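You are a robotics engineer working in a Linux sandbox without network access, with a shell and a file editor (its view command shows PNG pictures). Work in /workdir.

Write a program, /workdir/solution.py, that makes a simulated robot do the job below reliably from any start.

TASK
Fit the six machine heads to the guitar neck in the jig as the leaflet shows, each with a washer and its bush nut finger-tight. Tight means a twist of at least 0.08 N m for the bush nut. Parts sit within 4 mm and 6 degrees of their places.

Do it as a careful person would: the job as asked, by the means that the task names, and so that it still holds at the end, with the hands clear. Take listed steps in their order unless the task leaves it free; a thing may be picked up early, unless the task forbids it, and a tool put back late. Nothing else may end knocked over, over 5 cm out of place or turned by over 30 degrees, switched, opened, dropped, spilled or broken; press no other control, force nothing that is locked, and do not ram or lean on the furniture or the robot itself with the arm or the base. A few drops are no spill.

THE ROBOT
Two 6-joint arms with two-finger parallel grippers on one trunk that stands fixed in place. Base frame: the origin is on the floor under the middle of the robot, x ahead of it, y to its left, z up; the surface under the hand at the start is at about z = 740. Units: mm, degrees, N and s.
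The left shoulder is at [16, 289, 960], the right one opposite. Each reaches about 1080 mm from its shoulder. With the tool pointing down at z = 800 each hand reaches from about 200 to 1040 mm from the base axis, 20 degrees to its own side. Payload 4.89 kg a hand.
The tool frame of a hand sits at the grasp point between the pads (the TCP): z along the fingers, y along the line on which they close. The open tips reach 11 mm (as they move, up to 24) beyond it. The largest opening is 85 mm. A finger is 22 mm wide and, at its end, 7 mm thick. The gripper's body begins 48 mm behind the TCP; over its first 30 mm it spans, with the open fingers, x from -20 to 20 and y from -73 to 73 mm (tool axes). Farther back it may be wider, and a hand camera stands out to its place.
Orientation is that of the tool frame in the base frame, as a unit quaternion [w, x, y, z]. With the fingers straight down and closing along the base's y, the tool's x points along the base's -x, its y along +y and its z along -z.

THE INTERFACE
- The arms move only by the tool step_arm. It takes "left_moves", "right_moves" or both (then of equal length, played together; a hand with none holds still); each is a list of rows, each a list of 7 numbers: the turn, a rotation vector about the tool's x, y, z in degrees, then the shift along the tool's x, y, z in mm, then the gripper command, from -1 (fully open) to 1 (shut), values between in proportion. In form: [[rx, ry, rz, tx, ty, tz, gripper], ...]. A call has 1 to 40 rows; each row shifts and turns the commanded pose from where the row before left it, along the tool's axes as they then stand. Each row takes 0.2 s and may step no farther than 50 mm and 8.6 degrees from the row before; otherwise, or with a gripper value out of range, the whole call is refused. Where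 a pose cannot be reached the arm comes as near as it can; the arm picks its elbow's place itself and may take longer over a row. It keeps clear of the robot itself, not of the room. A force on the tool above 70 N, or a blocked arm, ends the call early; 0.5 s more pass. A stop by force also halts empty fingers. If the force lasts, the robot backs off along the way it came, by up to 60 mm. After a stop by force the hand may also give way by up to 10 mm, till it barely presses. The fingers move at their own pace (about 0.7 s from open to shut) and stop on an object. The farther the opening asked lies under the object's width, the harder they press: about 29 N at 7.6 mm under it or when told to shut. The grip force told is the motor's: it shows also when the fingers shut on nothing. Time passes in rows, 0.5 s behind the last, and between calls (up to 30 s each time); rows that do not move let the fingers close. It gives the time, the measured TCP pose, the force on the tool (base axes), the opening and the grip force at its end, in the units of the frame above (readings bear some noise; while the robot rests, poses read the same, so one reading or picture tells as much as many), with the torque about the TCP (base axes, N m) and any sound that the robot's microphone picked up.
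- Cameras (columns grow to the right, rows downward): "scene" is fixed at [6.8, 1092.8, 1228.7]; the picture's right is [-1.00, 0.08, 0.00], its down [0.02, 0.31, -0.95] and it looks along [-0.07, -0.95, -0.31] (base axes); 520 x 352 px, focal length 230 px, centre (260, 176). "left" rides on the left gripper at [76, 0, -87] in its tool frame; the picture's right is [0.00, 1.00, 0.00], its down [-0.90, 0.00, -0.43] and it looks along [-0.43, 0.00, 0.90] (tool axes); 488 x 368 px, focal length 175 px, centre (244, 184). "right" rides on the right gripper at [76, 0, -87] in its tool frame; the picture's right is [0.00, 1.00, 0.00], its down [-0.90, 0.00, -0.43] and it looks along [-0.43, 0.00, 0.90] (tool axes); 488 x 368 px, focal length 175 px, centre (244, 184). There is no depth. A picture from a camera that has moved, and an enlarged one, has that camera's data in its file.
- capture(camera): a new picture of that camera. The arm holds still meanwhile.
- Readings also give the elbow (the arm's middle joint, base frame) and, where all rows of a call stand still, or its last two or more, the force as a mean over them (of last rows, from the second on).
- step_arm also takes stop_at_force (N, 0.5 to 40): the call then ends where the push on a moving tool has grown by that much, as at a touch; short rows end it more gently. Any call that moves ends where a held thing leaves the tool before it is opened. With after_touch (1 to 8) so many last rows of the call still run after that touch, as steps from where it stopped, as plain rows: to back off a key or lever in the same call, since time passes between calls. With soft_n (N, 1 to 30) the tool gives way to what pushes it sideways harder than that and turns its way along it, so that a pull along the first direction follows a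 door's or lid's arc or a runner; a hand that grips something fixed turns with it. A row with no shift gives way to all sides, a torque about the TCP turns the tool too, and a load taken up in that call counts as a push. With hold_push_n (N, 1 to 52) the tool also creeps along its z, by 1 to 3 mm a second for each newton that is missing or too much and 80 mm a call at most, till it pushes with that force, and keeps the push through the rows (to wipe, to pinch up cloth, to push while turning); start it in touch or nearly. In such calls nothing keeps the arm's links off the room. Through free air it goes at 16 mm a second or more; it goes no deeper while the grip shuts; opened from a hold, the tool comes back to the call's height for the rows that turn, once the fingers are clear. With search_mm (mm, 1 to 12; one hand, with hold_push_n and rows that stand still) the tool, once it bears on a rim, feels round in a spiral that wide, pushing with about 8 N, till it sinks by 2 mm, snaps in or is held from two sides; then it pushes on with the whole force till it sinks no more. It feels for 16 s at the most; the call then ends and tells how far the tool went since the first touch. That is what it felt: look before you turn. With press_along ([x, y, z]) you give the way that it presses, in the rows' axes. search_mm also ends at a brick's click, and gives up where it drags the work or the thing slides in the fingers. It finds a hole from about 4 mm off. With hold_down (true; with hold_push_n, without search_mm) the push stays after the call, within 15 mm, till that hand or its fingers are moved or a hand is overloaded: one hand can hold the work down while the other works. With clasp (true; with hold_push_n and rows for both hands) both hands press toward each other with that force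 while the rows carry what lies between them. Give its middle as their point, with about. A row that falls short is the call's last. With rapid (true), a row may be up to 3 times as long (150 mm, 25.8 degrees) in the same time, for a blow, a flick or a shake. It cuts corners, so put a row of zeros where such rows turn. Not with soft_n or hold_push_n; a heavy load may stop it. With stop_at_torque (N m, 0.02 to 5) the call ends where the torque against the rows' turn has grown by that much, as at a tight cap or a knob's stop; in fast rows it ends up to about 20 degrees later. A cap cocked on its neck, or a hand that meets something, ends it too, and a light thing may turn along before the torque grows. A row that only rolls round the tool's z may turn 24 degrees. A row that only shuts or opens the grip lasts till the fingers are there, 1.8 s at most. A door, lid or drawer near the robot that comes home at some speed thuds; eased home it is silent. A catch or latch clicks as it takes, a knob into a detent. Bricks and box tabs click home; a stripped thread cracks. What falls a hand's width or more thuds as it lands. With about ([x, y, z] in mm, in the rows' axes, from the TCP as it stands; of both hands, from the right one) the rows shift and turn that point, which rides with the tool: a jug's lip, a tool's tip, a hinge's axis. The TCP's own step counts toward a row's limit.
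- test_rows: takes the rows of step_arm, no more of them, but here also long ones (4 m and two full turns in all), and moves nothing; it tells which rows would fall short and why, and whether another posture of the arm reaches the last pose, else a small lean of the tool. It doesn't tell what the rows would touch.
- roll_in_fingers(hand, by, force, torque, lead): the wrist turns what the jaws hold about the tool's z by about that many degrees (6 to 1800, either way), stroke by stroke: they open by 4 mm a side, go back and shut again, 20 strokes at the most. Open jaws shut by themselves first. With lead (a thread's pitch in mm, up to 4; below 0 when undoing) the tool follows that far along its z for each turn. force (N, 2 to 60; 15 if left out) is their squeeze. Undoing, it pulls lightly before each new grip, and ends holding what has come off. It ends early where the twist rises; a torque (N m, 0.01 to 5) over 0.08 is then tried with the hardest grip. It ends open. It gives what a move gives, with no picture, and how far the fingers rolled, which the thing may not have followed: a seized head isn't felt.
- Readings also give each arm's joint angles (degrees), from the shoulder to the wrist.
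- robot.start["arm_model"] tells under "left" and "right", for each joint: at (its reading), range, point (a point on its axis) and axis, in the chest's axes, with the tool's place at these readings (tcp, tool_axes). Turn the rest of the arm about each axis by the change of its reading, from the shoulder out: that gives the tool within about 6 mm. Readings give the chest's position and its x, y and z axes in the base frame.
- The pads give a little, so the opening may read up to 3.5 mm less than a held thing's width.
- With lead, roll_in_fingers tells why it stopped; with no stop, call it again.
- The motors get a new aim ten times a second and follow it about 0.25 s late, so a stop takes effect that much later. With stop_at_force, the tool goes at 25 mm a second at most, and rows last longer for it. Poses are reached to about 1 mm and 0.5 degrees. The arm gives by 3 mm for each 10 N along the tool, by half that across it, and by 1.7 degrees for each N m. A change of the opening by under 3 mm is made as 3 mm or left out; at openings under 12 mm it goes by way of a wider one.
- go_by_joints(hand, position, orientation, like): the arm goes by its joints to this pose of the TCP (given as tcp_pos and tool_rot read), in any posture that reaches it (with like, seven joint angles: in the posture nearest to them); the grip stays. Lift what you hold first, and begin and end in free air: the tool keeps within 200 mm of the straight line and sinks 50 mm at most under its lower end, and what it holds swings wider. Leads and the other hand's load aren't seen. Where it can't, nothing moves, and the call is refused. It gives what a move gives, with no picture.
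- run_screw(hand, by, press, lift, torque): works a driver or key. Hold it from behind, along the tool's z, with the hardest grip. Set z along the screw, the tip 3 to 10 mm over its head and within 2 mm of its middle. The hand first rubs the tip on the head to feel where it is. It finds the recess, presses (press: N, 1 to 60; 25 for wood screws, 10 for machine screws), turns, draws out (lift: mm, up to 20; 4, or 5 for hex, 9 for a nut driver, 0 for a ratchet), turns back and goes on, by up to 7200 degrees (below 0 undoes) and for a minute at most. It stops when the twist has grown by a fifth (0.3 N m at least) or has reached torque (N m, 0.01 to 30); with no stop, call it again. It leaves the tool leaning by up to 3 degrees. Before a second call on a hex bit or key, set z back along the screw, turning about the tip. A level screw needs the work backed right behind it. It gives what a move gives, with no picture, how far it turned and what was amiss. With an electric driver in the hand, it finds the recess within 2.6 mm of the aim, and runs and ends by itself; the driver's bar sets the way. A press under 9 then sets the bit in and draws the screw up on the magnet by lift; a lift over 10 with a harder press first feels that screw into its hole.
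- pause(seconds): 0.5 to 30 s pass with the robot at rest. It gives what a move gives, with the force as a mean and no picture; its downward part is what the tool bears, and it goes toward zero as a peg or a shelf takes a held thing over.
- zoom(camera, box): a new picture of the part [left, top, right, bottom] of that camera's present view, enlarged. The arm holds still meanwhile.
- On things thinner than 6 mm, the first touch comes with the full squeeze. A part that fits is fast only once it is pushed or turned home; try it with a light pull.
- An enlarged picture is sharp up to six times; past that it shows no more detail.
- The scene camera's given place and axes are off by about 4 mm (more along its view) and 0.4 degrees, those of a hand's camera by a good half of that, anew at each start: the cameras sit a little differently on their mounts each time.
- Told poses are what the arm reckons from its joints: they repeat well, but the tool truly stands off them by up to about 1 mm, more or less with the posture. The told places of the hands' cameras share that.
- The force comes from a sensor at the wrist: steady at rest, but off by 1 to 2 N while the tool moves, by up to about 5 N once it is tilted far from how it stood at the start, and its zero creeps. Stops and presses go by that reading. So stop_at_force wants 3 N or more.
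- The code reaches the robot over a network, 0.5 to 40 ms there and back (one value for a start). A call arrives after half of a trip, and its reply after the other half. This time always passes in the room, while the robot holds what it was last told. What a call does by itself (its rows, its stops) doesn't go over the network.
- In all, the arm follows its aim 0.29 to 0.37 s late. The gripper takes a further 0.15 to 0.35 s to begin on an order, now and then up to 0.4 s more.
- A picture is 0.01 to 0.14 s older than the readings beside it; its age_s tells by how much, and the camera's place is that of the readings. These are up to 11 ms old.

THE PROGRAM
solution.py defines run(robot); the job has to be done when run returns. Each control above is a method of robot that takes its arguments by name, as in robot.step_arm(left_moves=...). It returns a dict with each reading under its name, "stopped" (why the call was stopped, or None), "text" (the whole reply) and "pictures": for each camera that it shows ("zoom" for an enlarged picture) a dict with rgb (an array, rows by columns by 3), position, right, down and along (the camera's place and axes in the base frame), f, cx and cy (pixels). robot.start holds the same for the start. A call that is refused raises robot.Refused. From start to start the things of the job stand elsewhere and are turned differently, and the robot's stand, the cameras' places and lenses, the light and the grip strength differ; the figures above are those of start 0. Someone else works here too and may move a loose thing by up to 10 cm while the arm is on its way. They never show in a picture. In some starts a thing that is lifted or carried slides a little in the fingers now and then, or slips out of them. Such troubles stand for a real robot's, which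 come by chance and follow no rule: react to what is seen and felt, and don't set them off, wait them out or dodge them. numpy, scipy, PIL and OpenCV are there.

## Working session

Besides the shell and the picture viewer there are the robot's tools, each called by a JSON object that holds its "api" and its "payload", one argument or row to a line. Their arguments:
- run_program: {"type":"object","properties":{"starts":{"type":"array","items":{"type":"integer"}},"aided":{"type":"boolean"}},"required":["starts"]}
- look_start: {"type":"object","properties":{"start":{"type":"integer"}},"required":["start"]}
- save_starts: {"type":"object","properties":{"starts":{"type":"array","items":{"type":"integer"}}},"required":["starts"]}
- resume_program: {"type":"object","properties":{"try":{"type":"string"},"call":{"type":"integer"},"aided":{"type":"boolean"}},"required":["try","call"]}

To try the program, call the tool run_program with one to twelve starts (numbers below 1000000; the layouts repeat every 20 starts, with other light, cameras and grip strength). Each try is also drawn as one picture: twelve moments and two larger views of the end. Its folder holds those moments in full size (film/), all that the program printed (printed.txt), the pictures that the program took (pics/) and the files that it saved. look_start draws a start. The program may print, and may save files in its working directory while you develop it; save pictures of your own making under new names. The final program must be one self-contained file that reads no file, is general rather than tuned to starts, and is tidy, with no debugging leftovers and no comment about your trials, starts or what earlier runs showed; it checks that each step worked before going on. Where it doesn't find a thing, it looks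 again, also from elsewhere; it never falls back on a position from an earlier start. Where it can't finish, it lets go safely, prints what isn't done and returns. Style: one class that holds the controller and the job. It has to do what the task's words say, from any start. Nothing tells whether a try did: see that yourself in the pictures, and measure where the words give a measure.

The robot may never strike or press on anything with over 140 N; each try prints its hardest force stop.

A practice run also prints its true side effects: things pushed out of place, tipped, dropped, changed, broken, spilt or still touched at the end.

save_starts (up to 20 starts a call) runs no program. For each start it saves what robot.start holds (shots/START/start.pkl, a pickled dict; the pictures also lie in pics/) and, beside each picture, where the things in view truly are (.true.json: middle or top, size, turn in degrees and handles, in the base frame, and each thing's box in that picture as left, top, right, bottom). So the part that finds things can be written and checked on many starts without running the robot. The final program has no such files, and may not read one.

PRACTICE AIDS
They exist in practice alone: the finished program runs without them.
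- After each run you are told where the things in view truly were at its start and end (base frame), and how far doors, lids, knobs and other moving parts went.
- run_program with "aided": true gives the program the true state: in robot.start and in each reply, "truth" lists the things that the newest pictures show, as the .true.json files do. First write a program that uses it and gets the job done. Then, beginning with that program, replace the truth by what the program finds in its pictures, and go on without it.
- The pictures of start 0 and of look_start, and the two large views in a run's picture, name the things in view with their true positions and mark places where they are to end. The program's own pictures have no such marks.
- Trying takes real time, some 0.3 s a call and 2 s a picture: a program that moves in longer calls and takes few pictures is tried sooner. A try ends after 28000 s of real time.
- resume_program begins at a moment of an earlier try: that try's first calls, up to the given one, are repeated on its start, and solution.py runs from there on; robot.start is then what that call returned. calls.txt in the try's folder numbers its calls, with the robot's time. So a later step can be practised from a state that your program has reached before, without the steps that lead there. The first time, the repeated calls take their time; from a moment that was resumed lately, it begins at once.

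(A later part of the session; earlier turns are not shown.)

```bash
cd /workdir; ls runs/053_start12; cut -c1-260 runs/053_start12/log.txt | head -150
```

```text
calls.txt
film
film.png
log.txt
pics
printed.txt
solution.py
v131_survey_posts.pkl
v133_survey_rack.pkl
v135_pick_ring.pkl
v143_inspect.pkl
v145_inspect.pkl
v147_inspect.pkl
v149_inspect.pkl
v151_inspect.pkl
v153_inspect.pkl
v155_survey_rack.pkl
v157_survey_rack.pkl
v159_sight.pkl
v161_sight.pkl
v163_sight.pkl
v165_sight.pkl
v167_sight.pkl
v169_sight.pkl
v171_see_flat.pkl
v182_see_flat.pkl
v187_survey_rack.pkl
v189_sight.pkl
v191_sight.pkl
v193_sight.pkl
v195_sight.pkl
v197_sight.pkl
v199_sight.pkl
v201_see_flat.pkl
v214_see_flat.pkl
v219_survey_rack.pkl
v221_sight.pkl
v223_sight.pkl
v225_sight.pkl
v227_sight.pkl
v229_sight.pkl
v231_sight.pkl
v233_see_flat.pkl
v244_see_flat.pkl
v249_survey_rack.pkl
v251_sight.pkl
v253_sight.pkl
v255_sight.pkl
v257_sight.pkl
v259_sight.pkl
v261_sight.pkl
v263_see_flat.pkl
v276_see_flat.pkl
v281_survey_rack.pkl
v283_sight.pkl
v285_sight.pkl
v287_sight.pkl
v289_sight.pkl
v291_sight.pkl
v293_sight.pkl
v295_see_flat.pkl
v309_see_flat.pkl
v314_survey_rack.pkl
v316_sight.pkl
v318_sight.pkl
v320_sight.pkl
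v322_sight.pkl
v324_sight.pkl
v326_sight.pkl
v328_see_flat.pkl
v340_see_flat.pkl
v345_survey_rack.pkl
v347_sight.pkl
v349_sight.pkl
v351_sight.pkl
v353_sight.pkl
v355_sight.pkl
v357_sight.pkl
v359_see_flat.pkl
v372_see_flat.pkl
v378_inspect.pkl
v380_inspect.pkl
v382_inspect.pkl
v384_inspect.pkl
v386_inspect.pkl
v388_inspect.pkl
v390_survey_rack.pkl
v392_survey_rack.pkl
v394_sight.pkl
v396_sight.pkl
v398_sight.pkl
v400_sight.pkl
v402_sight.pkl
v404_sight.pkl
v413_survey_rack.pkl
v415_sight.pkl
v417_sight.pkl
v419_sight.pkl
v421_sight.pkl
v423_sight.pkl
v425_sight.pkl
v427_see_flat.pkl
v441_see_flat.pkl
v446_survey_rack.pkl
v448_sight.pkl
v450_sight.pkl
v452_sight.pkl
v454_sight.pkl
v456_sight.pkl
v458_sight.pkl
v460_see_flat.pkl
v472_see_flat.pkl
v477_survey_rack.pkl
[222.8 #131] posts [array([-0.35,  0.15]), array([-0.25,  0.  ]), array([-0.3 ,  0.05]), array([-0.2, -0.1]), array([-0.15, -0.1 ]), array([-0.15, -0.05])] [0.76 0.95 0.94 0.95 0.92 0.91]
[225.3 #133] rack [-130.07  -14.1    -4.     -7.66   -0.      0.  ] 0.68
[225.3 #133] survey washer 6
[237.7 #140] DROP washer [-130.73  -34.19   -1.  ]
[237.7 #140] MISHAP place_washer the held thing left the tool [-130.87  -34.47   -0.3 ] 20.1
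[241.8 #143] inspect 2 [ 2.4  -0.83] 0.25
[243.8 #145] inspect 5 [-1.8   2.17] 0.23
[245.7 #147] inspect 1 [ 1.8  -2.32] 0.25
[247.7 #149] inspect 4 [-1.72  2.1 ] 0.24
[249.7 #151] inspect 0 [-2.4   1.65] 0.24
[251.7 #153] inspect 3 [-1.2   2.55] 0.23
[254.0 #155] rack [-130.09  -14.04   -4.     -7.62   -0.      0.  ] 0.68
[254.0 #155] survey washer 5
[256.5 #157] rack [-129.87  -14.25   -4.     -7.64   -0.      0.  ] 0.68
[263.5 #163] sighted [(0.98, array([-131. ,  -33.8,   -2.5])), (0.49, array([-64. , -38.2,   3.8])), (0.49, array([-77.1,  34.2,  30.5])), (0.48, array([-63.5,   5.8,   2.2]))]
[272.0 #169] close [(0.99, array([-130.9,  -33.7,   -2.5])), (0.58, array([-149.1,  -32.5,    3.2])), (0.54, array([-115.9,  -36.6,    2.5]))]
[272.0 #169] STRAY washer [-130.87  -33.71   -2.5 ] 8.0
[274.7 #171] flat [-130.67  -33.61   -2.8 ] [0.2 0.1 0. ] 0.99
[287.2 #175] holding [ 0.53  0.01 -0.49] [-4.2 -2.4 24. ]
[287.2 #175] slide [ 2.11 15.86  0.  ] [-1.98  0.26  0.  ] 82.44
[303.3 #182] flat [-122.08  -26.08   -2.7 ] [ 6.4 -6.6  0. ] 0.09
[315.4 #187] rack [-129.99  -13.95   -4.     -7.64   -0.      0.  ] 0.69
[322.1 #193] sighted [(0.98, array([-130.8,  -33.9,   -3.2])), (0.49, array([-64.4,   5.5,   3.8])), (0.47, array([-64.4, -37.4,   3.8])), (0.47, array([-144.8,  -30.4,    3.8]))]
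[331.4 #199] close [(0.98, array([-130.7,  -33.7,   -2.5])), (0.52, array([-115.4,  -36.8,    2. ])), (0.45, array([-145.1,  -30.1,    2. ]))]
[331.4 #199] STRAY washer [-130.7   -33.73   -2.5 ] 8.0
[334.1 #201] flat [-130.8   -33.53   -2.8 ] [-0.1  0.2  0. ] 0.99
[348.2 #207] holding [ 0.1   0.25 -0.39] [-4.  -1.3 24. ]
[348.2 #207] slide [-2.33 17.85  0.  ] [0. 0. 0.] 82.44
[364.0 #214] flat [-137.88  -24.51   -2.7 ] [-5.5 -6.8  0. ] 0.1
[376.1 #219] rack [-129.94  -13.96   -4.     -7.65   -0.      0.  ] 0.69
[382.8 #225] sighted [(0.98, array([-130.9,  -33.5,   -2.5])), (0.52, array([-144.4,  -30.6,    3. ])), (0.46, array([-76.9,  34.2,  30.2])), (0.46, array([-63.4,   5.8,   2.2]))]
[391.7 #231] close [(0.99, array([-130.8,  -33.7,   -2.5])), (0.52, array([-115.5,  -36.9,    2.5])), (0.46, array([-144.7,  -30.6,    1.8]))]
[391.7 #231] STRAY washer [-130.81  -33.75   -2.5 ] 8.0
[394.4 #233] flat [-131.01  -33.85   -2.8 ] [-0.2 -0.1  0. ] 0.99
[406.9 #237] holding [ 0.05  0.39 -0.2 ] [-4.9  1.7 24. ]
[406.9 #237] slide [ -6.14 -14.77   0.  ] [0. 0. 0.] 82.43
[423.0 #244] flat [-137.03  -43.35   -2.7 ] [-1.2  2.4  0. ] 0.1
[435.8 #249] rack [-130.02  -14.     -4.     -7.66   -0.      0.  ] 0.69
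[442.5 #255] sighted [(0.98, array([-131.1,  -33.8,   -2.2])), (0.53, array([-145.4,  -33.9,    2.5])), (0.52, array([-64. ,   5.5,   3.5])), (0.46, array([-58.9,  44.3,   6.8]))]
[451.5 #261] close [(0.99, array([-131. ,  -33.9,   -2.5])), (0.51, array([-115.6,  -36.7,    2.2])), (0.45, array([-145.2,  -33.5,    2.2]))]
[451.5 #261] STRAY washer [-131.01  -33.9    -2.5 ] 8.0
[454.1 #263] flat [-130.91  -34.     -2.8 ] [ 0.1 -0.1  0. ] 0.99
[468.3 #269] holding [ 0.21  0.54 -0.3 ] [-4.1 -1.3 23.8]
[468.3 #269] slide [ 8.45 20.31  0.  ] [-3.97  0.53  0.  ] 82.42
[484.6 #276] flat [-131.33  -21.69   -2.7 ] [-8.  -5.6  0. ] 0.08
[496.6 #281] rack [-129.84  -14.35   -4.     -7.64   -0.      0.  ] 0.7
[503.3 #287] sighted [(0.98, array([-130.5,  -33.7,   -3.2])), (0.5, array([-63.5,   5.9,   2.2])), (0.49, array([-144. ,  -33.4,    3. ])), (0.46, array([-77.2,  33.8,  30.2]))]
[511.7 #293] close [(0.99, array([-130.7,  -33.6,   -2.5])), (0.53, array([-115.4,  -36.5,    2.5])), (0.43, array([-144.5,  -33.3,    2.5]))]
[511.7 #293] STRAY washer [-130.7  -33.6   -2.5] 8.0
[514.1 #295] flat [-130.8  -33.5   -2.8] [-0.1  0.1  0. ] 0.99
[526.6 #299] holding [-0.09  0.48 -0.2 ] [-4.5 -2.1 23.9]
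[526.6 #299] slide [ 8.06 19.39  0.  ] [-3.97  0.53  0.  ] 82.44
[538.1 #306] STOP step_arm stopped in row 4 (right hand): the force on the tool passed its limit at 70 N (the readings are from after the stop); the commanded pose is now the measured one
[538.1 #306] TEXT step_arm stops so far: 1, the hardest at 70 N
[539.3 #307] TEXT step_arm stops so far: 1, the hardest at 70 N
[541.2 #308] TEXT step_arm stops so far: 1, the hardest at 70 N
[545.5 #309] flat [-118.55  -24.47   -2.7 ] [ 5.  -8.1  0. ] 0.07
[545.5 #310] TEXT step_arm stops so far: 1, the hardest at 70 N
[550.0 #311] TEXT step_arm stops so far: 1, the hardest at 70 N
[551.5 #312] TEXT step_arm stops so far: 1, the hardest at 70 N
[553.5 #313] TEXT step_arm stops so far: 1, the hardest at 70 N
[557.5 #314] rack [-129.96  -14.11   -4.     -7.66   -0.      0.  ] 0.69
[557.5 #315] TEXT step_arm stops so far: 1, the hardest at 70 N
[559.9 #317] TEXT step_arm stops so far: 1, the hardest at 70 N
[562.2 #319] TEXT step_arm stops so far: 1, the hardest at 70 N
[564.2 #320] sighted [(0.98, array([-130.9,  -33.5,   -2.5])), (0.48, array([-144.5,  -32.9,    3. ])), (0.47, array([-59.2,  43.5,   8. ])), (0.46, array([-63.4,   5.6,   2.2]))]
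[564.2 #321] TEXT step_arm stops so far: 1, the hardest at 70 N
[568.2 #323] TEXT step_arm stops so far: 1, the hardest at 70 N
[570.5 #325] TEXT step_arm stops so far: 1, the hardest at 70 N
[572.6 #326] close [(0.99, array([-130.5,  -33.7,   -2.5])), (0.49, array([-115.5,  -36.7,    2.8])), (0.43, array([-144.5,  -33.6,    3.2]))]
[572.6 #326] STRAY washer [-130.47  -33.68   -2.5 ] 8.0
[572.6 #327] TEXT step_arm stops so far: 1, the hardest at 70 N
[575.0 #328] flat [-130.67  -33.48   -2.8 ] [-0.2  0.2  0. ] 0.99
[575.0 #329] TEXT step_arm stops so far: 1, the hardest at 70 N
[578.5 #330] TEXT step_arm stops so far: 1, the hardest at 70 N
[580.6 #331] TEXT step_arm stops so far: 1, the hardest at 70 N
[581.4 #332] TEXT step_arm stops so far: 1, the hardest at 70 N
[586.5 #333] TEXT step_arm stops so far: 1, the hardest at 70 N
[588.2 #333] holding [ 0.31 -0.66 -0.38] [-4.7 -1.6 23.9]
[588.2 #333] slide [ 8.07 19.39  0.  ] [-3.96  0.53  0.  ] 82.41
[588.2 #334] TEXT step_arm stops so far: 1, the hardest at 70 N
[594.2 #335] TEXT step_arm stops so far: 1, the hardest at 70 N
[597.1 #336] TEXT step_arm stops so far: 1, the hardest at 70 N
[597.9 #337] TEXT step_arm stops so far: 1, the hardest at 70 N
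[599.6 #338] TEXT step_arm stops so far: 1, the hardest at 70 N
[600.6 #339] TEXT step_arm stops so far: 1, the hardest at 70 N
[605.7 #340] flat [-126.61  -22.45   -2.7 ] [-3.2 -6.1  0. ] 0.07
[605.7 #341] TEXT step_arm stops so far: 1, the hardest at 70 N
[610.3 #342] TEXT step_arm stops so far: 1, the hardest at 70 N
[611.7 #343] TEXT step_arm stops so far: 1, the hardest at 70 N
[613.7 #344] TEXT step_arm stops so far: 1, the hardest at 70 N
[617.8 #345] rack [-129.96  -14.25   -4.     -7.67   -0.      0.  ] 0.69
[617.8 #346] TEXT step_arm stops so far: 1, the hardest at 70 N
[620.1 #348] TEXT step_arm stops so far: 1, the hardest at 70 N
[622.4 #350] TEXT step_arm stops so far: 1, the hardest at 70 N
[624.4 #351] sighted [(0.98, array([-130.7,  -34.1,   -2.5])), (0.47, array([-59. ,  43.5,   8. ])), (0.47, array([-77.6,  34.3,  31. ])), (0.47, array([-64. ,   5.7,   3.2]))]
[624.4 #352] TEXT step_arm stops so far: 1, the hardest at 70 N
[628.5 #354] TEXT step_arm stops so far: 1, the hardest at 70 N
[630.8 #356] TEXT step_arm stops so far: 1, the hardest at 70 N
[632.8 #357] close [(0.99, array([-130.6,  -33.6,   -2.5])), (0.51, array([-115.8,  -36.5,    1.8])), (0.43, array([-144.6,  -33.3,    3.2]))]
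[632.8 #357] STRAY washer [-130.59  -33.64   -2.5 ] 8.0
[632.8 #358] TEXT step_arm stops so far: 1, the hardest at 70 N
[635.2 #359] flat [-130.39  -33.94   -2.8 ] [ 0.2 -0.3  0. ] 0.99
[635.2 #360] TEXT step_arm stops so far: 1, the hardest at 70 N
[638.8 #361] TEXT step_arm stops so far: 1, the hardest at 70 N
[640.8 #362] TEXT step_arm stops so far: 1, the hardest at 70 N
[646.0 #363] TEXT step_arm stops so far: 1, the hardest at 70 N
[647.6 #363] holding [-0.07  0.02 -0.49] [-4.4 -2.  23.4]
[647.6 #363] slide [ 7.68 18.47  0.  ] [-3.96  0.53  0.  ] 82.41
[647.6 #364] TEXT step_arm stops so far: 1, the hardest at 70 N
[652.8 #365] TEXT step_arm stops so far: 1, the hardest at 70 N
[653.6 #366] TEXT step_arm stops so far: 1, the hardest at 70 N
[654.5 #367] TEXT step_arm stops so far: 1, the hardest at 70 N
[657.2 #368] TEXT step_arm stops so far: 1, the hardest at 70 N
[658.0 #369] TEXT step_arm stops so far: 1, the hardest at 70 N
[659.5 #370] TEXT step_arm stops so far: 1, the hardest at 70 N
[660.5 #371] TEXT step_arm stops so far: 1, the hardest at 70 N
[664.8 #372] flat [-130.66  -21.5    -2.7 ] [-7.2 -3.9  0. ] 0.12
[664.8 #373] TEXT step_arm stops so far: 1, the hardest at 70 N
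[669.3 #374] TEXT step_arm stops so far: 1, the hardest at 70 N
[670.7 #375] TEXT step_arm stops so far: 1, the hardest at 70 N
[672.8 #375] MISHAP place_washer the fallen washer could not be taken up [-115.3    92.47   64.5 ] 0.0
[672.8 #376] TEXT step_arm stops so far: 1, the hardest at 70 N
[673.6 #377] TEXT step_arm stops so far: 1, the hardest at 70 N
[677.7 #378] inspect 2 [ 2.32 -1.27] 0.26
[677.7 #379] TEXT step_arm stops so far: 1, the hardest at 70 N
[679.6 #380] inspect 5 [-0.98  2.4 ] 0.23
[679.6 #381] TEXT step_arm stops so far: 1, the hardest at 70 N
[681.6 #382] inspect 1 [-2.55 -1.65] 0.23
[681.6 #383] TEXT step_arm stops so far: 1, the hardest at 70 N
[683.5 #384] inspect 4 [-0.98  2.4 ] 0.25
[683.5 #385] TEXT step_arm stops so far: 1, the hardest at 70 N
[685.5 #386] inspect 0 [ 2.1  -1.65] 0.21
[685.5 #387] TEXT step_arm stops so far: 1, the hardest at 70 N
[687.5 #388] inspect 3 [ 2.18 -1.8 ] 0.23
[687.5 #389] TEXT step_arm stops so far: 1, the hardest at 70 N
[689.8 #390] rack [-129.98  -14.25   -4.     -7.66   -0.      0.  ] 0.7
[689.8 #390] survey washer 4
[689.8 #391] TEXT step_arm stops so far: 1, the hardest at 70 N
[691.6 #392] rack [-129.71  -14.05   -4.     -7.67   -0.      0.  ] 0.7
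[691.6 #393] TEXT step_arm stops so far: 1, the hardest at 70 N
[693.9 #395] TEXT step_arm stops so far: 1, the hardest at 70 N
[696.1 #397] TEXT step_arm stops so far: 1, the hardest at 70 N
[698.2 #398] sighted [(0.5, array([-131.7,  -26.3,    1.2])), (0.47, array([-77.3,  34.2,  30.5])), (0.47, array([-71.1,   3.4,  12.2])), (0.46, array([-71.1, -37.3,  12.2]))]
[698.2 #399] TEXT step_arm stops so far: 1, the hardest at 70 N
[702.3 #401] TEXT step_arm stops so far: 1, the hardest at 70 N
[704.6 #403] TEXT step_arm stops so far: 1, the hardest at 70 N
[706.6 #404] close [(0.55, array([-132.3,  -26.3,    0.8])), (0.53, array([-115.6,  -36.7,    2.8])), (0.46, array([-144.8,  -32.1,    1.2]))]
[706.6 #404] STRAY washer [-132.28  -26.26    0.75] 8.0
[706.6 #405] TEXT step_arm stops so far: 1, the hardest at 70 N
```

```bash
cd /workdir; sed -n 168,190p runs/053_start12/calls.txt | cut -c1-400; cat dev/hook.py; cat dev/d3.py; cat runs/053_start12/printed.txt | tail -20 | cut -c1-300
```

```text
168 272.0 s step_arm
169 272.1 s zoom
170 274.7 s step_arm
171 274.7 s zoom
172 278.2 s step_arm
173 280.3 s step_arm
174 285.5 s step_arm
175 287.2 s step_arm
176 292.9 s step_arm
177 295.8 s step_arm
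178 296.6 s step_arm
179 298.0 s step_arm
180 299.1 s step_arm
181 303.3 s step_arm
182 303.3 s zoom
183 307.9 s step_arm
184 309.3 s step_arm
185 311.3 s step_arm
186 315.4 s step_arm
187 315.4 s zoom
188 317.8 s step_arm
189 317.8 s zoom
190 320.0 s step_arm


import pickle, time, sys
np.set_printoptions(precision=2, suppress=True, linewidth=200)
_J = [None]
def NOTE(*a):
    j = _J[0]
    line = ['[%s #%s]' % ((j.reply['time'], j.calls) if j else ('', '')), *[round(float(x), 2) if isinstance(x, (float, np.floating)) else x for x in a]]
    with open('log.txt', 'a') as f: print(*line, file=f)
    if str(a[0]).isupper() and a[0] not in ('STATE', 'TEXT', 'STOP'): print(*line)

class Spy:
    def __init__(s, r, job): s._r = r; s._j = job; s._n = 0
    def __getattr__(s, n):
        a = getattr(s._r, n)
        if n in ('start', 'Refused'): return a
        def f(**k):
            out = a(**k); s._j.calls += 1; s.n = getattr(s, '_n', 0) + 1; s._n = s.n
            if s._n > globals().get('LIMIT', 1500): raise SystemExit('call limit')
            if out.get('stopped') and 'as much as was asked' not in out['stopped']: NOTE('STOP', n, out['stopped'])
            extra = [l for l in out['text'].split('\n') if not l.startswith(('time', 'left_', 'right_', 'chest', 'right joints', 'left joints', 'stopped'))]
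            if extra and n not in ('zoom', 'capture'): NOTE('TEXT', n, ' | '.join(extra))
            return out
        return f

class Dev(MachineHeadFitter):
    def __init__(s, robot, state=None):
        s.calls = 0
        if 'right' not in robot.start.get('pictures', {}) or 'left' not in robot.start['pictures']:
            robot.start['pictures'] = {h: dict(f=175.1, rgb=np.zeros((368, 488, 3))) for h in ('left', 'right')}
        super().__init__(Spy(robot, s)); _J[0] = s
        if state: s.__dict__.update(pickle.load(open(state, 'rb')))
    def view_of(s, picture):
        v = super().view_of(picture)
        who = sys._getframe(2).f_code.co_name
        if who == 'look_down': who = sys._getframe(3).f_code.co_name
        d = dict(vars(v)); d['rgb'] = cv2.imencode('.png', picture['rgb'])[1]; d['balance'] = s.arm.balance; d['tool'] = s.tool(); d['jig'] = s.jig
        pickle.dump(d, open('v%03d_%s.pkl' % (s.calls, who), 'wb'))
        return v
    def save(s, name):
        s.step([STILL])
        NOTE('STATE', name)
        pickle.dump({k: v for k, v in s.__dict__.items() if k not in ('robot', 'reply')}, open('state_%s.pkl' % name, 'wb'))

def drop_on_way(j, top, share, pace=15, wide=7, over=None):
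    """Carries the held part toward top and opens the fingers at that share of the level leg."""
    over = over or j.clear
    here = j.tool()[0]
    j.move((np.r_[here[:2], over], j.yaw()), pace=pace, rest=0)
    a, b = j.tool()[0], np.r_[top[:2], over]
    n = int(np.ceil(np.linalg.norm(b - a) / pace))
    k = int(round(share * n))
    rows = j.rows_through([(a + (b - a) * i / n, j.tool()[1]) for i in range(1, min(n, k + 2) + 1)])
    g0 = 1 - 2 * j.arm.opening / OPENING
    j.arm.opening = float(j.reading('gripper_width') + wide); g1 = 1 - 2 * j.arm.opening / OPENING
    moves = [[*map(float, r), g1 if i >= k - 2 else g0] for i, r in enumerate(rows)] + [[0] * 6 + [g1]] * 2
    j.reply = j.robot.step_arm(**{j.arm.name + '_moves': moves})
    return a + (b - a) * k / n

class Dropper(Dev):
    """Lets each part that comes fresh from a peg go on the way to its post."""
    plan = []
    fresh = False
    def next_ring(s, kind, bare):
        r = super().next_ring(kind, bare); s.fresh = r is not None
        if r is not None and not s.plan: raise RuntimeError('plan done')
        return r
    def bring(s, kind, point, top):
        share = s.plan.pop(0) if s.fresh and s.plan else None
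        if isinstance(share, tuple):
            frame, x, y, level = share
            at = np.r_[placed(s.jig if frame == 'jig' else s.rack, (x, y, 0))[:2], s.bench + level + 3]
            s.travel(at, 0, pace=CARRY); s.grip(s.reading('gripper_width') + 5)
            NOTE('DROP', kind.name, at - s.jig[:3])
            raise Mishap('the held thing left the tool')
        if share is not None:
            at = drop_on_way(s, top, share)
            NOTE('DROP', kind.name, at - s.jig[:3])
            raise Mishap('the held thing left the tool')
        return super().bring(kind, point, top)
    def survey_rack(s):
        r = super().survey_rack(); s.rack = r[0]; return r
    def inspect(s, i):
        r = super().inspect(i)
        if r[1] is not None and STEP == 'fit_washers': NOTE('PLACED', i)
        return r
    def screw(s, index):
        nut, met = s.see_nut(index); NOTE('PLACED', index, nut[2] - s.jig[2], met); return met > 0.4

def run(robot):
    j = Dropper(robot, STATE); j.plan = list(PLAN); j.stock = []; j.astray = None
    try: getattr(j, STEP)()
    except (RuntimeError, Mishap) as e: NOTE('ENDED', e)
    except Exception:
        import traceback; traceback.print_exc()
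[237.7 #140] DROP washer [-130.73  -34.19   -1.  ]
[237.7 #140] MISHAP place_washer the held thing left the tool [-130.87  -34.47   -0.3 ] 20.1
[272.0 #169] STRAY washer [-130.87  -33.71   -2.5 ] 8.0
[331.4 #199] STRAY washer [-130.7   -33.73   -2.5 ] 8.0
[391.7 #231] STRAY washer [-130.81  -33.75   -2.5 ] 8.0
[451.5 #261] STRAY washer [-131.01  -33.9    -2.5 ] 8.0
[511.7 #293] STRAY washer [-130.7  -33.6   -2.5] 8.0
[572.6 #326] STRAY washer [-130.47  -33.68   -2.5 ] 8.0
[632.8 #357] STRAY washer [-130.59  -33.64   -2.5 ] 8.0
[672.8 #375] MISHAP place_washer the fallen washer could not be taken up [-115.3    92.47   64.5 ] 0.0
[706.6 #404] STRAY washer [-132.28  -26.26    0.75] 8.0
[737.1 #425] STRAY washer [-132.1   -18.36   -2.75] 8.0
[797.1 #458] STRAY washer [-131.27  -18.04   -2.5 ] 8.0
call limit
```

View /workdir/runs/053_start12/film.png

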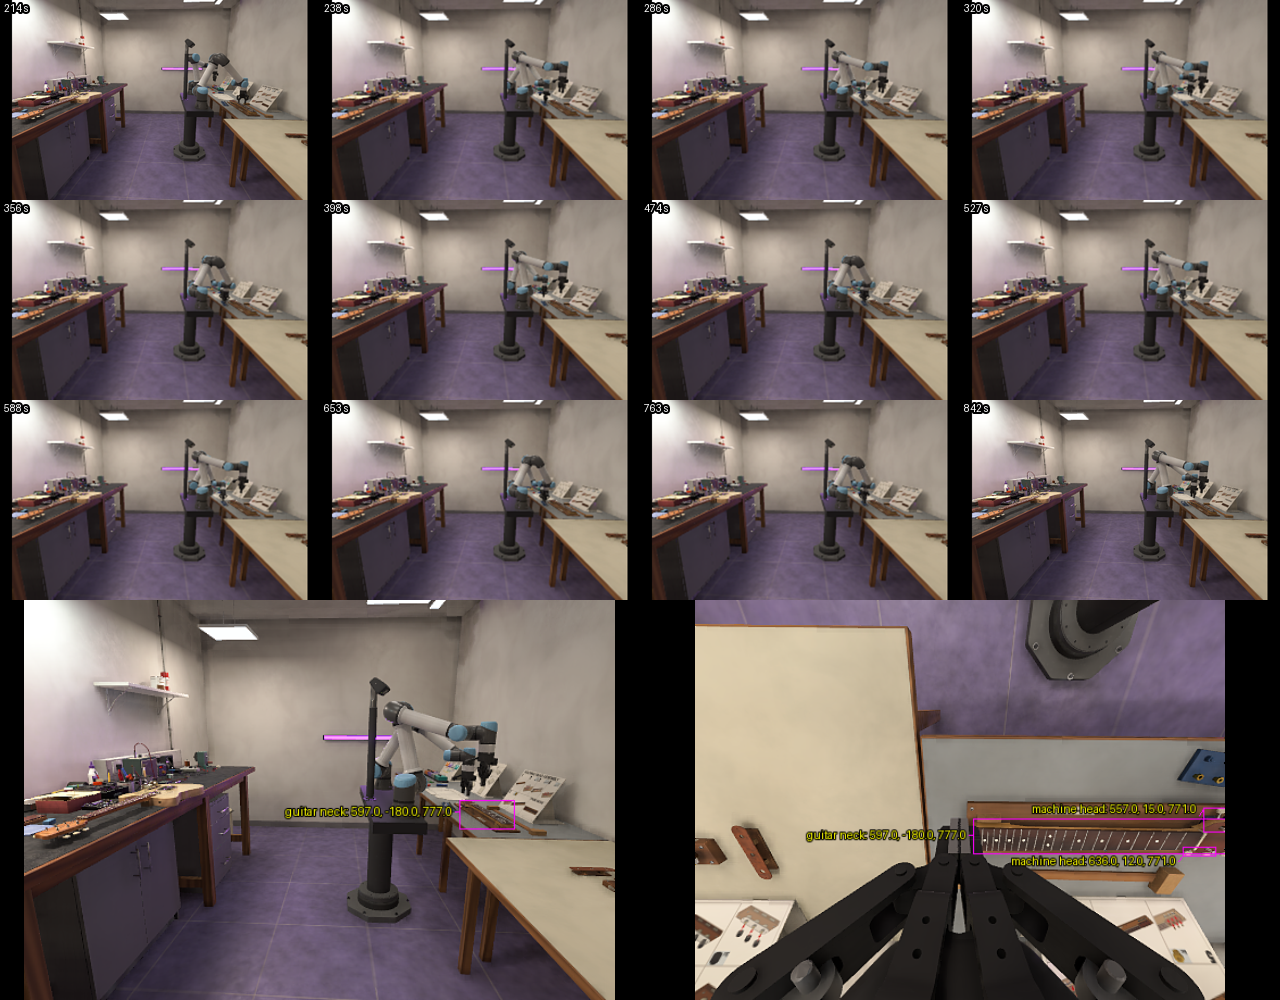

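```bash
cd /workdir; for r in 050_start12 051_start11 052_start11; do echo == $r; grep -v TEXT runs/$r/log.txt | grep -E "DROP|slide|flat|holding|STOP|MISHAP|STRAY|rack|touch|hook|PLACED|push" | cut -c1-200 | head -70; done; grep -l "STRAY washer.* 8.0" runs/*/log.txt
```

```text
== 050_start12
[225.3 #133] rack [-130.1   -14.14   -4.     -7.65   -0.      0.  ] 0.68
[236.5 #140] DROP washer [-80.97 -84.66  52.  ]
[236.5 #140] MISHAP place_washer the held thing left the tool [-53.72 -73.96  52.4 ] 21.4
[252.1 #155] rack [-129.84  -14.05   -4.     -7.64   -0.      0.  ] 0.7
[291.0 #187] rack [-130.04  -14.32   -4.     -7.67   -0.      0.  ] 0.69
[301.7 #194] DROP washer [-113.45  -67.3    51.77]
[301.7 #194] MISHAP place_washer the held thing left the tool [-85.22 -61.71  52.1 ] 22.1
[317.4 #209] rack [-129.86  -14.3    -4.     -7.66   -0.      0.  ] 0.7
[333.2 #221] STRAY washer [-133.05  -67.14   -2.75] 8.0
[335.9 #223] flat [-132.65  -66.94   -2.8 ] [0.4 0.2 0. ] 0.99
[335.9 #223] push off [-2.77 -1.14  0.  ] [18.77  7.74 -0.  ] 202.42
[351.2 #234] rack [-131.56  -14.28   -4.     -8.18   -0.      0.  ] 0.72
[367.3 #246] STRAY washer [-135.11  -67.42   -3.  ] 8.0
[369.8 #248] flat [-135.31  -67.52   -2.8 ] [-0.2 -0.1  0. ] 0.99
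[369.8 #248] push off [-1.85 -2.36  0.  ] [10.18 12.98 -0.  ] 321.9
[386.9 #260] rack [-131.29  -14.45   -4.     -8.19   -0.      0.  ] 0.73
[403.1 #272] STRAY washer [-135.68  -67.69   -2.75] 8.0
[405.7 #274] flat [-135.68  -67.59   -2.8 ] [0.  0.1 0. ] 0.99
[405.7 #274] push off [ 5.1  11.96  0.  ] [ -7.97 -18.67  -0.  ] 66.89
[432.1 #291] rack [-127.9    -4.64   -4.     -7.5    -0.      0.  ] 0.7
[447.4 #303] STRAY washer [-130.6  -54.9   -2.5] 8.0
[450.0 #305] flat [-130.3  -55.2   -2.8] [ 0.3 -0.3  0. ] 0.99
[450.0 #305] push off [3.81 9.24 0.  ] [ -7.74 -18.77  -0.  ] 67.58
[477.0 #323] rack [-124.78    6.36   -4.     -7.09   -0.     -0.  ] 0.72
[492.8 #335] STRAY washer [-126.85  -43.29   -2.75] 8.0
[495.4 #337] flat [-127.15  -43.29   -2.8 ] [-0.3  0.   0. ] 0.99
[495.4 #337] push off [2.62 6.49 0.  ] [ -7.61 -18.82  -0.  ] 67.99
[529.5 #362] rack [-122.81   12.37   -4.     -7.16   -0.     -0.  ] 0.71
[544.9 #374] STRAY washer [-125.68  -37.42   -2.25] 8.0
[547.4 #376] flat [-125.68  -37.22   -2.8 ] [0.  0.2 0. ] 0.99
[547.4 #376] push off [3.01 7.41 0.  ] [ -7.63 -18.81  -0.  ] 67.92
[568.5 #389] rack [-122.22   12.53   -4.     -7.     -0.     -0.  ] 0.71
[583.8 #401] STRAY washer [-125.1   -37.44   -2.25] 8.0
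[586.2 #403] flat [-125.    -37.34   -2.8 ] [0.1 0.1 0. ] 0.99
[586.2 #403] push off [2.24 5.57 0.  ] [ -7.58 -18.83  -0.  ] 68.08
[618.9 #427] rack [-124.53   19.98   -4.     -9.45   -0.     -0.  ] 0.75
[634.2 #439] STRAY washer [-128.64  -28.39   -3.  ] 8.0
[636.7 #441] flat [-128.84  -28.59   -2.8 ] [-0.2 -0.2  0. ] 0.99
[636.7 #441] push off [4.13 9.11 0.  ] [ -8.38 -18.49  -0.  ] 65.62
[669.1 #464] rack [-120.99   32.05   -4.    -10.     -0.     -0.  ] 0.73
[684.9 #476] STRAY washer [-126.14   73.83   -3.  ] 8.0
[687.6 #478] flat [-126.14   73.83   -2.8 ] [0. 0. 0.] 0.99
[687.6 #478] push off [-26.89  -2.39   0.  ] [20.22  1.8  -0.  ] 185.07
[717.6 #503] rack [-120.99   31.7    -4.    -10.     -0.     -0.  ] 0.73
[733.0 #515] STRAY washer [-126.98   26.35   -2.75] 8.0
[735.6 #517] flat [-127.28   26.35   -2.8 ] [-0.3  0.   0. ] 0.99
[735.6 #517] push off [-0.89  9.96  0.  ] [  1.8  -20.22  -0.  ] 95.08
[749.9 #527] MISHAP place_washer the fallen washer could not be taken up [-126.29   18.14    5.81] 0.0
[767.3 #542] rack [-121.49   31.89   -4.    -10.12   -0.     -0.  ] 0.72
[782.9 #554] STRAY washer [-106.84  129.49   -2.75] 8.0
[785.5 #556] flat [-106.64  129.19   -2.8 ] [ 0.2 -0.3  0. ] 0.99
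[785.5 #556] push off [-4.23 -9.06  0.  ] [ 8.59 18.39 -0.  ] 244.96
[807.8 #572] rack [-123.03   28.25   -4.     -9.75   -0.     -0.  ] 0.74
[824.3 #584] STRAY washer [-128.3    70.08   -3.  ] 8.0
[826.7 #586] flat [-128.3    70.18   -2.8 ] [0.  0.1 0. ] 0.99
[826.7 #586] push off [-26.62   4.53   0.  ] [20.01 -3.41 -0.  ] 170.33
[848.7 #603] rack [-122.37   27.76   -4.     -9.88   -0.     -0.  ] 0.75
[863.7 #615] STRAY washer [-129.23   22.73   -2.5 ] 8.0
[866.4 #617] flat [-129.13   22.73   -2.8 ] [0.1 0.  0. ] 0.99
[866.4 #617] push off [-0.45  4.98  0.  ] [  1.84 -20.22  -0.  ] 95.19
[886.6 #630] rack [-124.68   32.18   -4.    -10.09   -0.     -0.  ] 0.74
[902.1 #642] STRAY washer [-130.93   27.61   -2.75] 8.0
[904.6 #644] flat [-130.73   27.61   -2.8 ] [0.2 0.  0. ] 0.99
[904.6 #644] push off [-0.61  6.97  0.  ] [  1.77 -20.22  -0.  ] 94.99
[924.5 #657] rack [-126.04   33.51   -4.    -10.34   -0.     -0.  ] 0.72
[940.1 #669] STRAY washer [-132.27   29.04   -2.5 ] 8.0
[942.8 #671] flat [-132.27   29.14   -2.8 ] [0.  0.1 0. ] 0.99
[942.8 #671] push off [-0.58  6.98  0.  ] [  1.68 -20.23  -0.  ] 94.74
[960.8 #682] rack [-125.8    33.66   -4.    -10.37   -0.     -0.  ] 0.71
[976.6 #694] STRAY washer [-132.27   28.85   -2.5 ] 8.0
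== 051_start11
[287.0 #131] rack [-127.04  -20.4    -4.     -8.16   -0.      0.  ] 0.76
[302.4 #143] STRAY washer [-120.52  -26.93   -3.  ] 8.0
[304.9 #145] flat [-120.32  -26.93   -2.8 ] [0.2 0.  0. ] 0.99
[314.1 #149] slide [32.67 -4.68  0.  ] [-2.97  0.43  0.  ] -8.16
[314.1 #150] STOP step_arm stopped in row 23 (right hand): the force on the tool passed its limit at 90 N (the readings are from after the stop) (hand on the other arm); the commanded pose is now the 
== 052_start11
[288.2 #131] rack [-127.    -20.17   -4.     -8.17   -0.      0.  ] 0.78
[324.4 #161] rack [-126.7   -20.33   -4.     -8.12   -0.      0.  ] 0.77
runs/043_start14/log.txt
runs/050_start12/log.txt
runs/051_start11/log.txt
runs/053_start12/log.txt
```

```bash
cd /workdir; grep -v TEXT runs/053_start12/log.txt | tail -32 | cut -c1-220; ls runs/053_start12/film; cat dev/e3.py dev/e4.py | head -70
```

```text
[664.8 #372] flat [-130.66  -21.5    -2.7 ] [-7.2 -3.9  0. ] 0.12
[672.8 #375] MISHAP place_washer the fallen washer could not be taken up [-115.3    92.47   64.5 ] 0.0
[677.7 #378] inspect 2 [ 2.32 -1.27] 0.26
[679.6 #380] inspect 5 [-0.98  2.4 ] 0.23
[681.6 #382] inspect 1 [-2.55 -1.65] 0.23
[683.5 #384] inspect 4 [-0.98  2.4 ] 0.25
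[685.5 #386] inspect 0 [ 2.1  -1.65] 0.21
[687.5 #388] inspect 3 [ 2.18 -1.8 ] 0.23
[689.8 #390] rack [-129.98  -14.25   -4.     -7.66   -0.      0.  ] 0.7
[689.8 #390] survey washer 4
[691.6 #392] rack [-129.71  -14.05   -4.     -7.67   -0.      0.  ] 0.7
[698.2 #398] sighted [(0.5, array([-131.7,  -26.3,    1.2])), (0.47, array([-77.3,  34.2,  30.5])), (0.47, array([-71.1,   3.4,  12.2])), (0.46, array([-71.1, -37.3,  12.2]))]
[706.6 #404] close [(0.55, array([-132.3,  -26.3,    0.8])), (0.53, array([-115.6,  -36.7,    2.8])), (0.46, array([-144.8,  -32.1,    1.2]))]
[706.6 #404] STRAY washer [-132.28  -26.26    0.75] 8.0
[722.0 #413] rack [-129.92  -14.29   -4.     -7.66   -0.      0.  ] 0.69
[728.7 #419] sighted [(0.98, array([-132.2,  -18.5,   -2.8])), (0.48, array([-71.1,   5. ,  12. ])), (0.47, array([-71.1,  45.7,  12. ])), (0.47, array([-144.8,  -32.5,    2.2]))]
[737.1 #425] close [(0.99, array([-132.1,  -18.4,   -2.8])), (0.39, array([-144.7,  -32.3,    1.8])), (0.36, array([-113.5,  -33.8,   -4. ]))]
[737.1 #425] STRAY washer [-132.1   -18.36   -2.75] 8.0
[739.7 #427] flat [-132.1   -18.46   -2.8 ] [ 0.  -0.1  0. ] 0.99
[752.0 #431] holding [-0.   -0.05 -0.49] [-4.3 -1.  23.8]
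[752.0 #431] slide [-35.09  14.59   0.  ] [0. 0. 0.] -7.58
[770.1 #441] flat [-152.43   -1.31   -2.7 ] [9.1 4.1 0. ] 0.13
[782.2 #446] rack [-129.96  -14.28   -4.     -7.65   -0.      0.  ] 0.71
[788.8 #452] sighted [(0.97, array([-131.1,  -18.1,   -3.2])), (0.65, array([-146.9,    4. ,    3.8])), (0.5, array([-63.5,  50. ,   2.2])), (0.49, array([-64. ,   5.3,   3.5]))]
[797.1 #458] close [(0.99, array([-131.3,  -18. ,   -2.5])), (0.39, array([-144.5,  -31.7,    0.5])), (0.37, array([-114.3,  -35.5,    1.2]))]
[797.1 #458] STRAY washer [-131.27  -18.04   -2.5 ] 8.0
[799.5 #460] flat [-131.27  -18.04   -2.8 ] [0. 0. 0.] 0.99
[812.8 #465] holding [-0.99  0.32 -0.5 ] [-5.   1.4 24.2]
[812.8 #465] slide [38.66 -5.14  0.  ] [0. 0. 0.] -7.57
[822.0 #469] STOP step_arm stopped in row 6 (right hand): the force on the tool passed its limit at 70 N (the readings are from after the stop); the commanded pose is now the measured one
[827.4 #472] flat [-105.01  -27.36   -2.7 ] [-7.  -5.6  0. ] 0.11
[839.5 #477] rack [-129.67  -14.25   -4.     -7.68   -0.      0.  ] 0.71
00_214s.png
01_238s.png
02_286s.png
03_320s.png
04_356s.png
05_398s.png
06_474s.png
07_527s.png
08_588s.png
09_653s.png
10_763s.png
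11_842s.png
def run(robot):
    d = Dev(robot); h='right'
    d.move('left', [450, 450, 1003], DOWN)
    d.move(h, [546, 80, 850], DOWN)
    def show(tag):
        p,R=d.pose(h); print(tag, p, np.round(Rot.from_matrix(R@DOWN.T).as_rotvec(degrees=True),2), d.last[h+'_ft_force'], d.last[h+'_torque'], d.last[h+'_gripper_width'], d.last[h+'_gripper_force'], d.last['stopped'], d.last['time'])
    show('a')
    for i in range(3):
        d.step(h, [[0,0,0,0,0,0,-1]]); show('zero')
    for i in range(2):
        d.last=robot.pause(seconds=0.5); show('pause')
    for i in range(6):
        d.step(h, [[0,0,0,0,0.2,0,-1]]); show('y+.2')
    for i in range(6):
        d.step(h, [[0,0,0,0,-0.2,0,-1]]); show('y-.2')
    for i in range(4):
        d.step(h, [[0,0,0,1,0,0,-1]]); show('x+1')
    for i in range(4):
        d.step(h, [[0,0,0,0,0,3,-1]]); show('z+3')
    for i in range(4):
        d.step(h, [[0,0,0.3,0,0,0,-1]]); show('rz')
    for i in range(4):
        d.move(h, [546, 80, 850], DOWN)
    # calibration views
    k=0
    for yaw,(dx,dz) in [(0,(0,800)),(0,(20,860)),(60,(10,820)),(120,(10,820)),(-60,(10,820)),(-120,(10,820))]:
        R=rz(yaw)@DOWN
        if yaw==-60: d.move(h,[546,80,850],DOWN)
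        d.move(h, np.array([546,80,dz])+rz(yaw)@[dx+20,0,0], R); d.still(h)
        pic=d.cap(h,'cal%d_w'%k); d.zoomat(h,pic,[546,80,753],170,'cal%d'%k); k+=1
    d.move(h,[546,-100,850],DOWN)
    # fingers
    for g in (-1,-0.5,0,0.3,0.5,0.65,0.75,0.85,1):
        d.g[h]=g
        d.move(h,[546,-100,790],DOWN); d.still(h,4); show('g%s'%g)
        pic=d.cap(h,'fing%s_w'%g)
        if g>=0.3: d.zoom(h,[244-50,230-50,244+50,230+25],'fing%s'%g)
        d.step(h,[[0,0,0,0,0,2,g]]*20,stop_at_force=4); show('touch')
        d.still(h,3); show('rest')
        d.step(h,[[0,0,0,0,0,-1,g]]+[[0,0,0,0,0,0,g]]*3); show('up1')
    print(d.last['text'])
    d.move(h,[546,-100,850],DOWN)
def run(robot):
    d = Dev(robot); h='right'
    d.move('left', [450, 450, 1003], DOWN)
    C=np.array([547,58,753.])
    d.move(h, [546, 60, 900], DOWN)
    k=0
    for yaw,off,z,tilt in [(0,(76,0),810,0),(0,(76,0),860,0),(0,(76,0),950,0),(0,(20,0),820,0),(0,(130,0),850,0),(0,(60,80),830,0),(0,(60,-80),830,0),(0,(0,0),850,20),(0,(-30,0),850,35),
                      (45,(76,0),820,0),(90,(76,0),820,0),(90,(20,0),820,0),(135,(76,0),820,0),(180,(76,0),820,0),(180,(20,0),820,0),(180,(76,0),900,0),(90,(76,0),880,0),(0,(76,0),820,0),(-45,(76,0),820,0),(-90,(76,0),820,0),(-90,(20,0),820,0),(-125,(76,0),820,0)]:
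        R=rz(yaw)@ry(-tilt)@DOWN
        p=np.array([C[0],C[1],z])+rz(yaw)@[off[0],off[1],0]
        d.move(h,p,R); d.still(h)
        pic=d.cap(h,'cal%d_w'%k); d.zoomat(h,pic,C,190,'cal%d'%k); k+=1
        pickle.dump({a:b for a,b in d.last.items() if a!='pictures'},open('st%d.pkl'%(k-1),'wb'))
    d.move(h,[546,-100,850],DOWN)
```

```bash
cd /workdir; cat dev/w1.py dev/w2.py dev/wlib.py; sed -n 1,40p dev/w3.py; grep -l "pinch" runs/*/log.txt runs/*/printed.txt
```

```text
def truth_of(j, name, near=None):
    out = j.robot.capture(camera=j.arm.name)
    t = out.get('truth') or []
    if isinstance(t, dict): t = t.get('things', [])
    c = [np.array(x.get('centre', x.get('middle')), float) for x in t if name in x['name']]
    if near is not None and c: return min(c, key=lambda p: np.linalg.norm(p[:2] - near[:2]))
    return c

def see_flat(j, guess, reach=5):
    j.arm.opening = 24.0
    j.travel(np.r_[guess[:2], guess[2] + 12], 0, over=guess[2] + 12)
    view = j.look(guess, 60)
    pose, met = best_place(view, WASHER.outline, guess, (reach, reach, 0), 0.4)
    return pose[:3], met

def run(robot):
    j = Dev(robot); j.arm = j.left
    j.find_jig(); j.calibrate()
    stock = []
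    point = j.pick_ring(WASHER, stock)
    spot = placed(j.jig, (-130, 190, -12))
    j.travel(spot + [0, 0, 6], 0)
    j.press(8, 3); NOTE('BENCH', j.tool()[0][2] - j.bench)
    j.grip(24.0); j.shift([0, 0, 10])
    j.save('flat')
    w = spot + [0, 0, 1.2]
    for force in (0, 4):
      for opening in (15.0, 14.6, 14.2, 13.8, 13.4, 13.0, 12.0):
        w, met = see_flat(j, w)
        j.arm.opening = 20.0
        j.move((np.r_[w[:2], j.bench + 1], 0), pace=8, rest=0)
        j.align(np.zeros(3), np.r_[w[:2], j.bench + 1]); j.trim(np.zeros(3), np.r_[w[:2], j.bench + 1])
        f0 = j.reading('ft_force')[2]
        j.shift([0, 0, round(j.bench - 0.5 - force * 0.3 - j.tool()[0][2])], rest=2)
        z1, f1 = j.tool()[0][2] - j.bench, j.reading('ft_force')[2] - f0
        j.grip(opening); j.step([STILL] * 3)
        z2, f2, wd, gf = j.tool()[0][2] - j.bench, j.reading('ft_force')[2] - f0, j.reading('gripper_width'), j.reading('gripper_force')
        j.look(w, 50)
        try: j.shift([0, 0, 8], pace=2, rest=1)
        except Mishap as m: NOTE('LEFT', m)
        NOTE('TRY', force, opening, met, 'down', z1, f1, 'shut', z2, f2, wd, gf, 'up', j.reading('gripper_width'), j.reading('gripper_force'), truth_of(j, 'washer', w) - w)
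        j.shift([0, 0, -5], pace=2)
        j.grip(24.0)
def goto(j, tip, axes, pace=20):
    t, a = j.tool()
    rv = Rotation.from_matrix(axes @ a.T).as_rotvec()
    n = int(np.ceil(max(np.linalg.norm(tip - t) / pace, np.degrees(np.linalg.norm(rv)) / 6, 1e-3)))
    j.step(j.rows_through([(t + (tip - t) * i / n, Rotation.from_rotvec(rv * i / n).as_matrix() @ a) for i in range(1, n + 1)]) + [STILL])

def scan(j, tag, axes, opening, offset, overlaps, lift=0):
    j.arm.opening = opening
    for k, o in enumerate(overlaps):
        tip = placed(j.jig, (-65 + o - offset, -130, 1.5 + lift))
        if k == 0: goto(j, tip + [0, 0, 20], axes, 40)
        goto(j, tip, axes)
        f0 = j.reading('ft_force')
        hit = j.press(8, 3, pace=0.6)
        j.step([STILL] * 3)
        p = (j.tool()[0] - j.jig[:3]) @ turn(j.jig[3])
        NOTE(tag, 'overlap', p[0] + 65 + offset, 'z', p[2] - lift, hit, j.reading('ft_force') - f0, j.reading('gripper_width'))
        j.shift([0, 0, 2 + lift - p[2]])
    j.shift([0, 0, 20])

def run(robot):
    j = Dev(robot); j.arm = j.left
    j.find_jig(); j.calibrate()
    scan(j, 'SIDE', DOWN, 14.0, 11, [12, 6, 4, 3, 2, 1, 0, -1])
    scan(j, 'OUTER', turn(-90) @ DOWN, 14.0, 14, [6, 4, 3, 2, 1, 0, -1])
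    lean = Rotation.from_rotvec([0, -8, 0], degrees=True).as_matrix()
    scan(j, 'INNER', lean @ turn(-90) @ DOWN, 30.0, -15 * np.cos(np.radians(8)), [5, 4, 3, 2, 1.5, 1, 0.5, 0, -1], lift=15 * np.sin(np.radians(8)))
def truth_of(j, name, near=None):
    out = j.robot.capture(camera=j.arm.name)
    t = out.get('truth') or []
    if isinstance(t, dict): t = t.get('things', [])
    c = [np.array(x.get('centre', x.get('middle')), float) for x in t if name in x['name']]
    if near is not None: return min(c, key=lambda p: np.linalg.norm(p[:2] - near[:2])) if c else np.full(3, np.nan)
    return c

def goto(j, tip, axes, pace=20, rest=1, **o):
    t, a = j.tool()
    rv = Rotation.from_matrix(axes @ a.T).as_rotvec()
    n = int(np.ceil(max(np.linalg.norm(tip - t) / pace, np.degrees(np.linalg.norm(rv)) / 6, 1e-3)))
    return j.step(j.rows_through([(t + (tip - t) * i / n, Rotation.from_rotvec(rv * i / n).as_matrix() @ a) for i in range(1, n + 1)]) + [STILL] * rest, **o)

def see_flat(j, guess, reach=5):
    j.arm.opening = 24.0
    goto(j, np.r_[guess[:2], guess[2] + 14], DOWN)
    view = j.look(guess, 60)
    pose, met = best_place(view, WASHER.outline, guess, (reach, reach, 0), 0.4)
    return pose[:3], met

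def lay_washer(j):
    j.arm = j.left
    j.find_jig(); j.calibrate()
    point = j.pick_ring(WASHER, [])
    spot = placed(j.jig, (-130, 190, -12))
    j.travel(spot + [0, 0, 6], 0)
    j.press(8, 3)
    j.grip(24.0); j.shift([0, 0, 10])
    return spot + [0, 0, 1.2]

def safe(f, *a, **k):
    try: return f(*a, **k)
    except Mishap as m: NOTE('OOPS', str(m)[:70])
def truth_of(j, name, near=None):
    out = j.robot.capture(camera=j.arm.name)
    t = out.get('truth') or []
    if isinstance(t, dict): t = t.get('things', [])
    c = [np.array(x.get('centre', x.get('middle')), float) for x in t if name in x['name']]
    if near is not None: return min(c, key=lambda p: np.linalg.norm(p[:2] - near[:2])) if c else np.full(3, np.nan)
    return c

def goto(j, tip, axes, pace=20, rest=1, **o):
    t, a = j.tool()
    rv = Rotation.from_matrix(axes @ a.T).as_rotvec()
    n = int(np.ceil(max(np.linalg.norm(tip - t) / pace, np.degrees(np.linalg.norm(rv)) / 6, 1e-3)))
    return j.step(j.rows_through([(t + (tip - t) * i / n, Rotation.from_rotvec(rv * i / n).as_matrix() @ a) for i in range(1, n + 1)]) + [STILL] * rest, **o)

def see_flat(j, guess, reach=5):
    j.arm.opening = 24.0
    goto(j, np.r_[guess[:2], guess[2] + 14], DOWN)
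    view = j.look(guess, 60)
    pose, met = best_place(view, WASHER.outline, guess, (reach, reach, 0), 0.4)
    return pose[:3], met

def lay_washer(j):
    j.arm = j.left
    j.find_jig(); j.calibrate()
    point = j.pick_ring(WASHER, [])
    spot = placed(j.jig, (-130, 190, -12))
    j.travel(spot + [0, 0, 6], 0)
    j.press(8, 3)
    j.grip(24.0); j.shift([0, 0, 10])
    return spot + [0, 0, 1.2]

def run(robot):
    j = Dev(robot)
    w = lay_washer(j)
    for tilt, along, force, opening in ((45, 1, 3, 13), (45, 0, 3, 13), (60, 2, 3, 13), (60, 1, 3, 13), (70, 2.5, 3, 13), (70, 3.5, 3, 13), (75, 4, 3, 13)):
        w, met = see_flat(j, w, 8)
        if met < 0.6:
            t = truth_of(j, 'washer', w); NOTE('LOST', met, t); w, met = see_flat(j, np.r_[t[:2], w[2]])
        j.arm.opening = 20.0
        axes = turn(0, tilt) @ DOWN
runs/036_start14/log.txt
runs/040_start13/log.txt
runs/041_start13/log.txt
```

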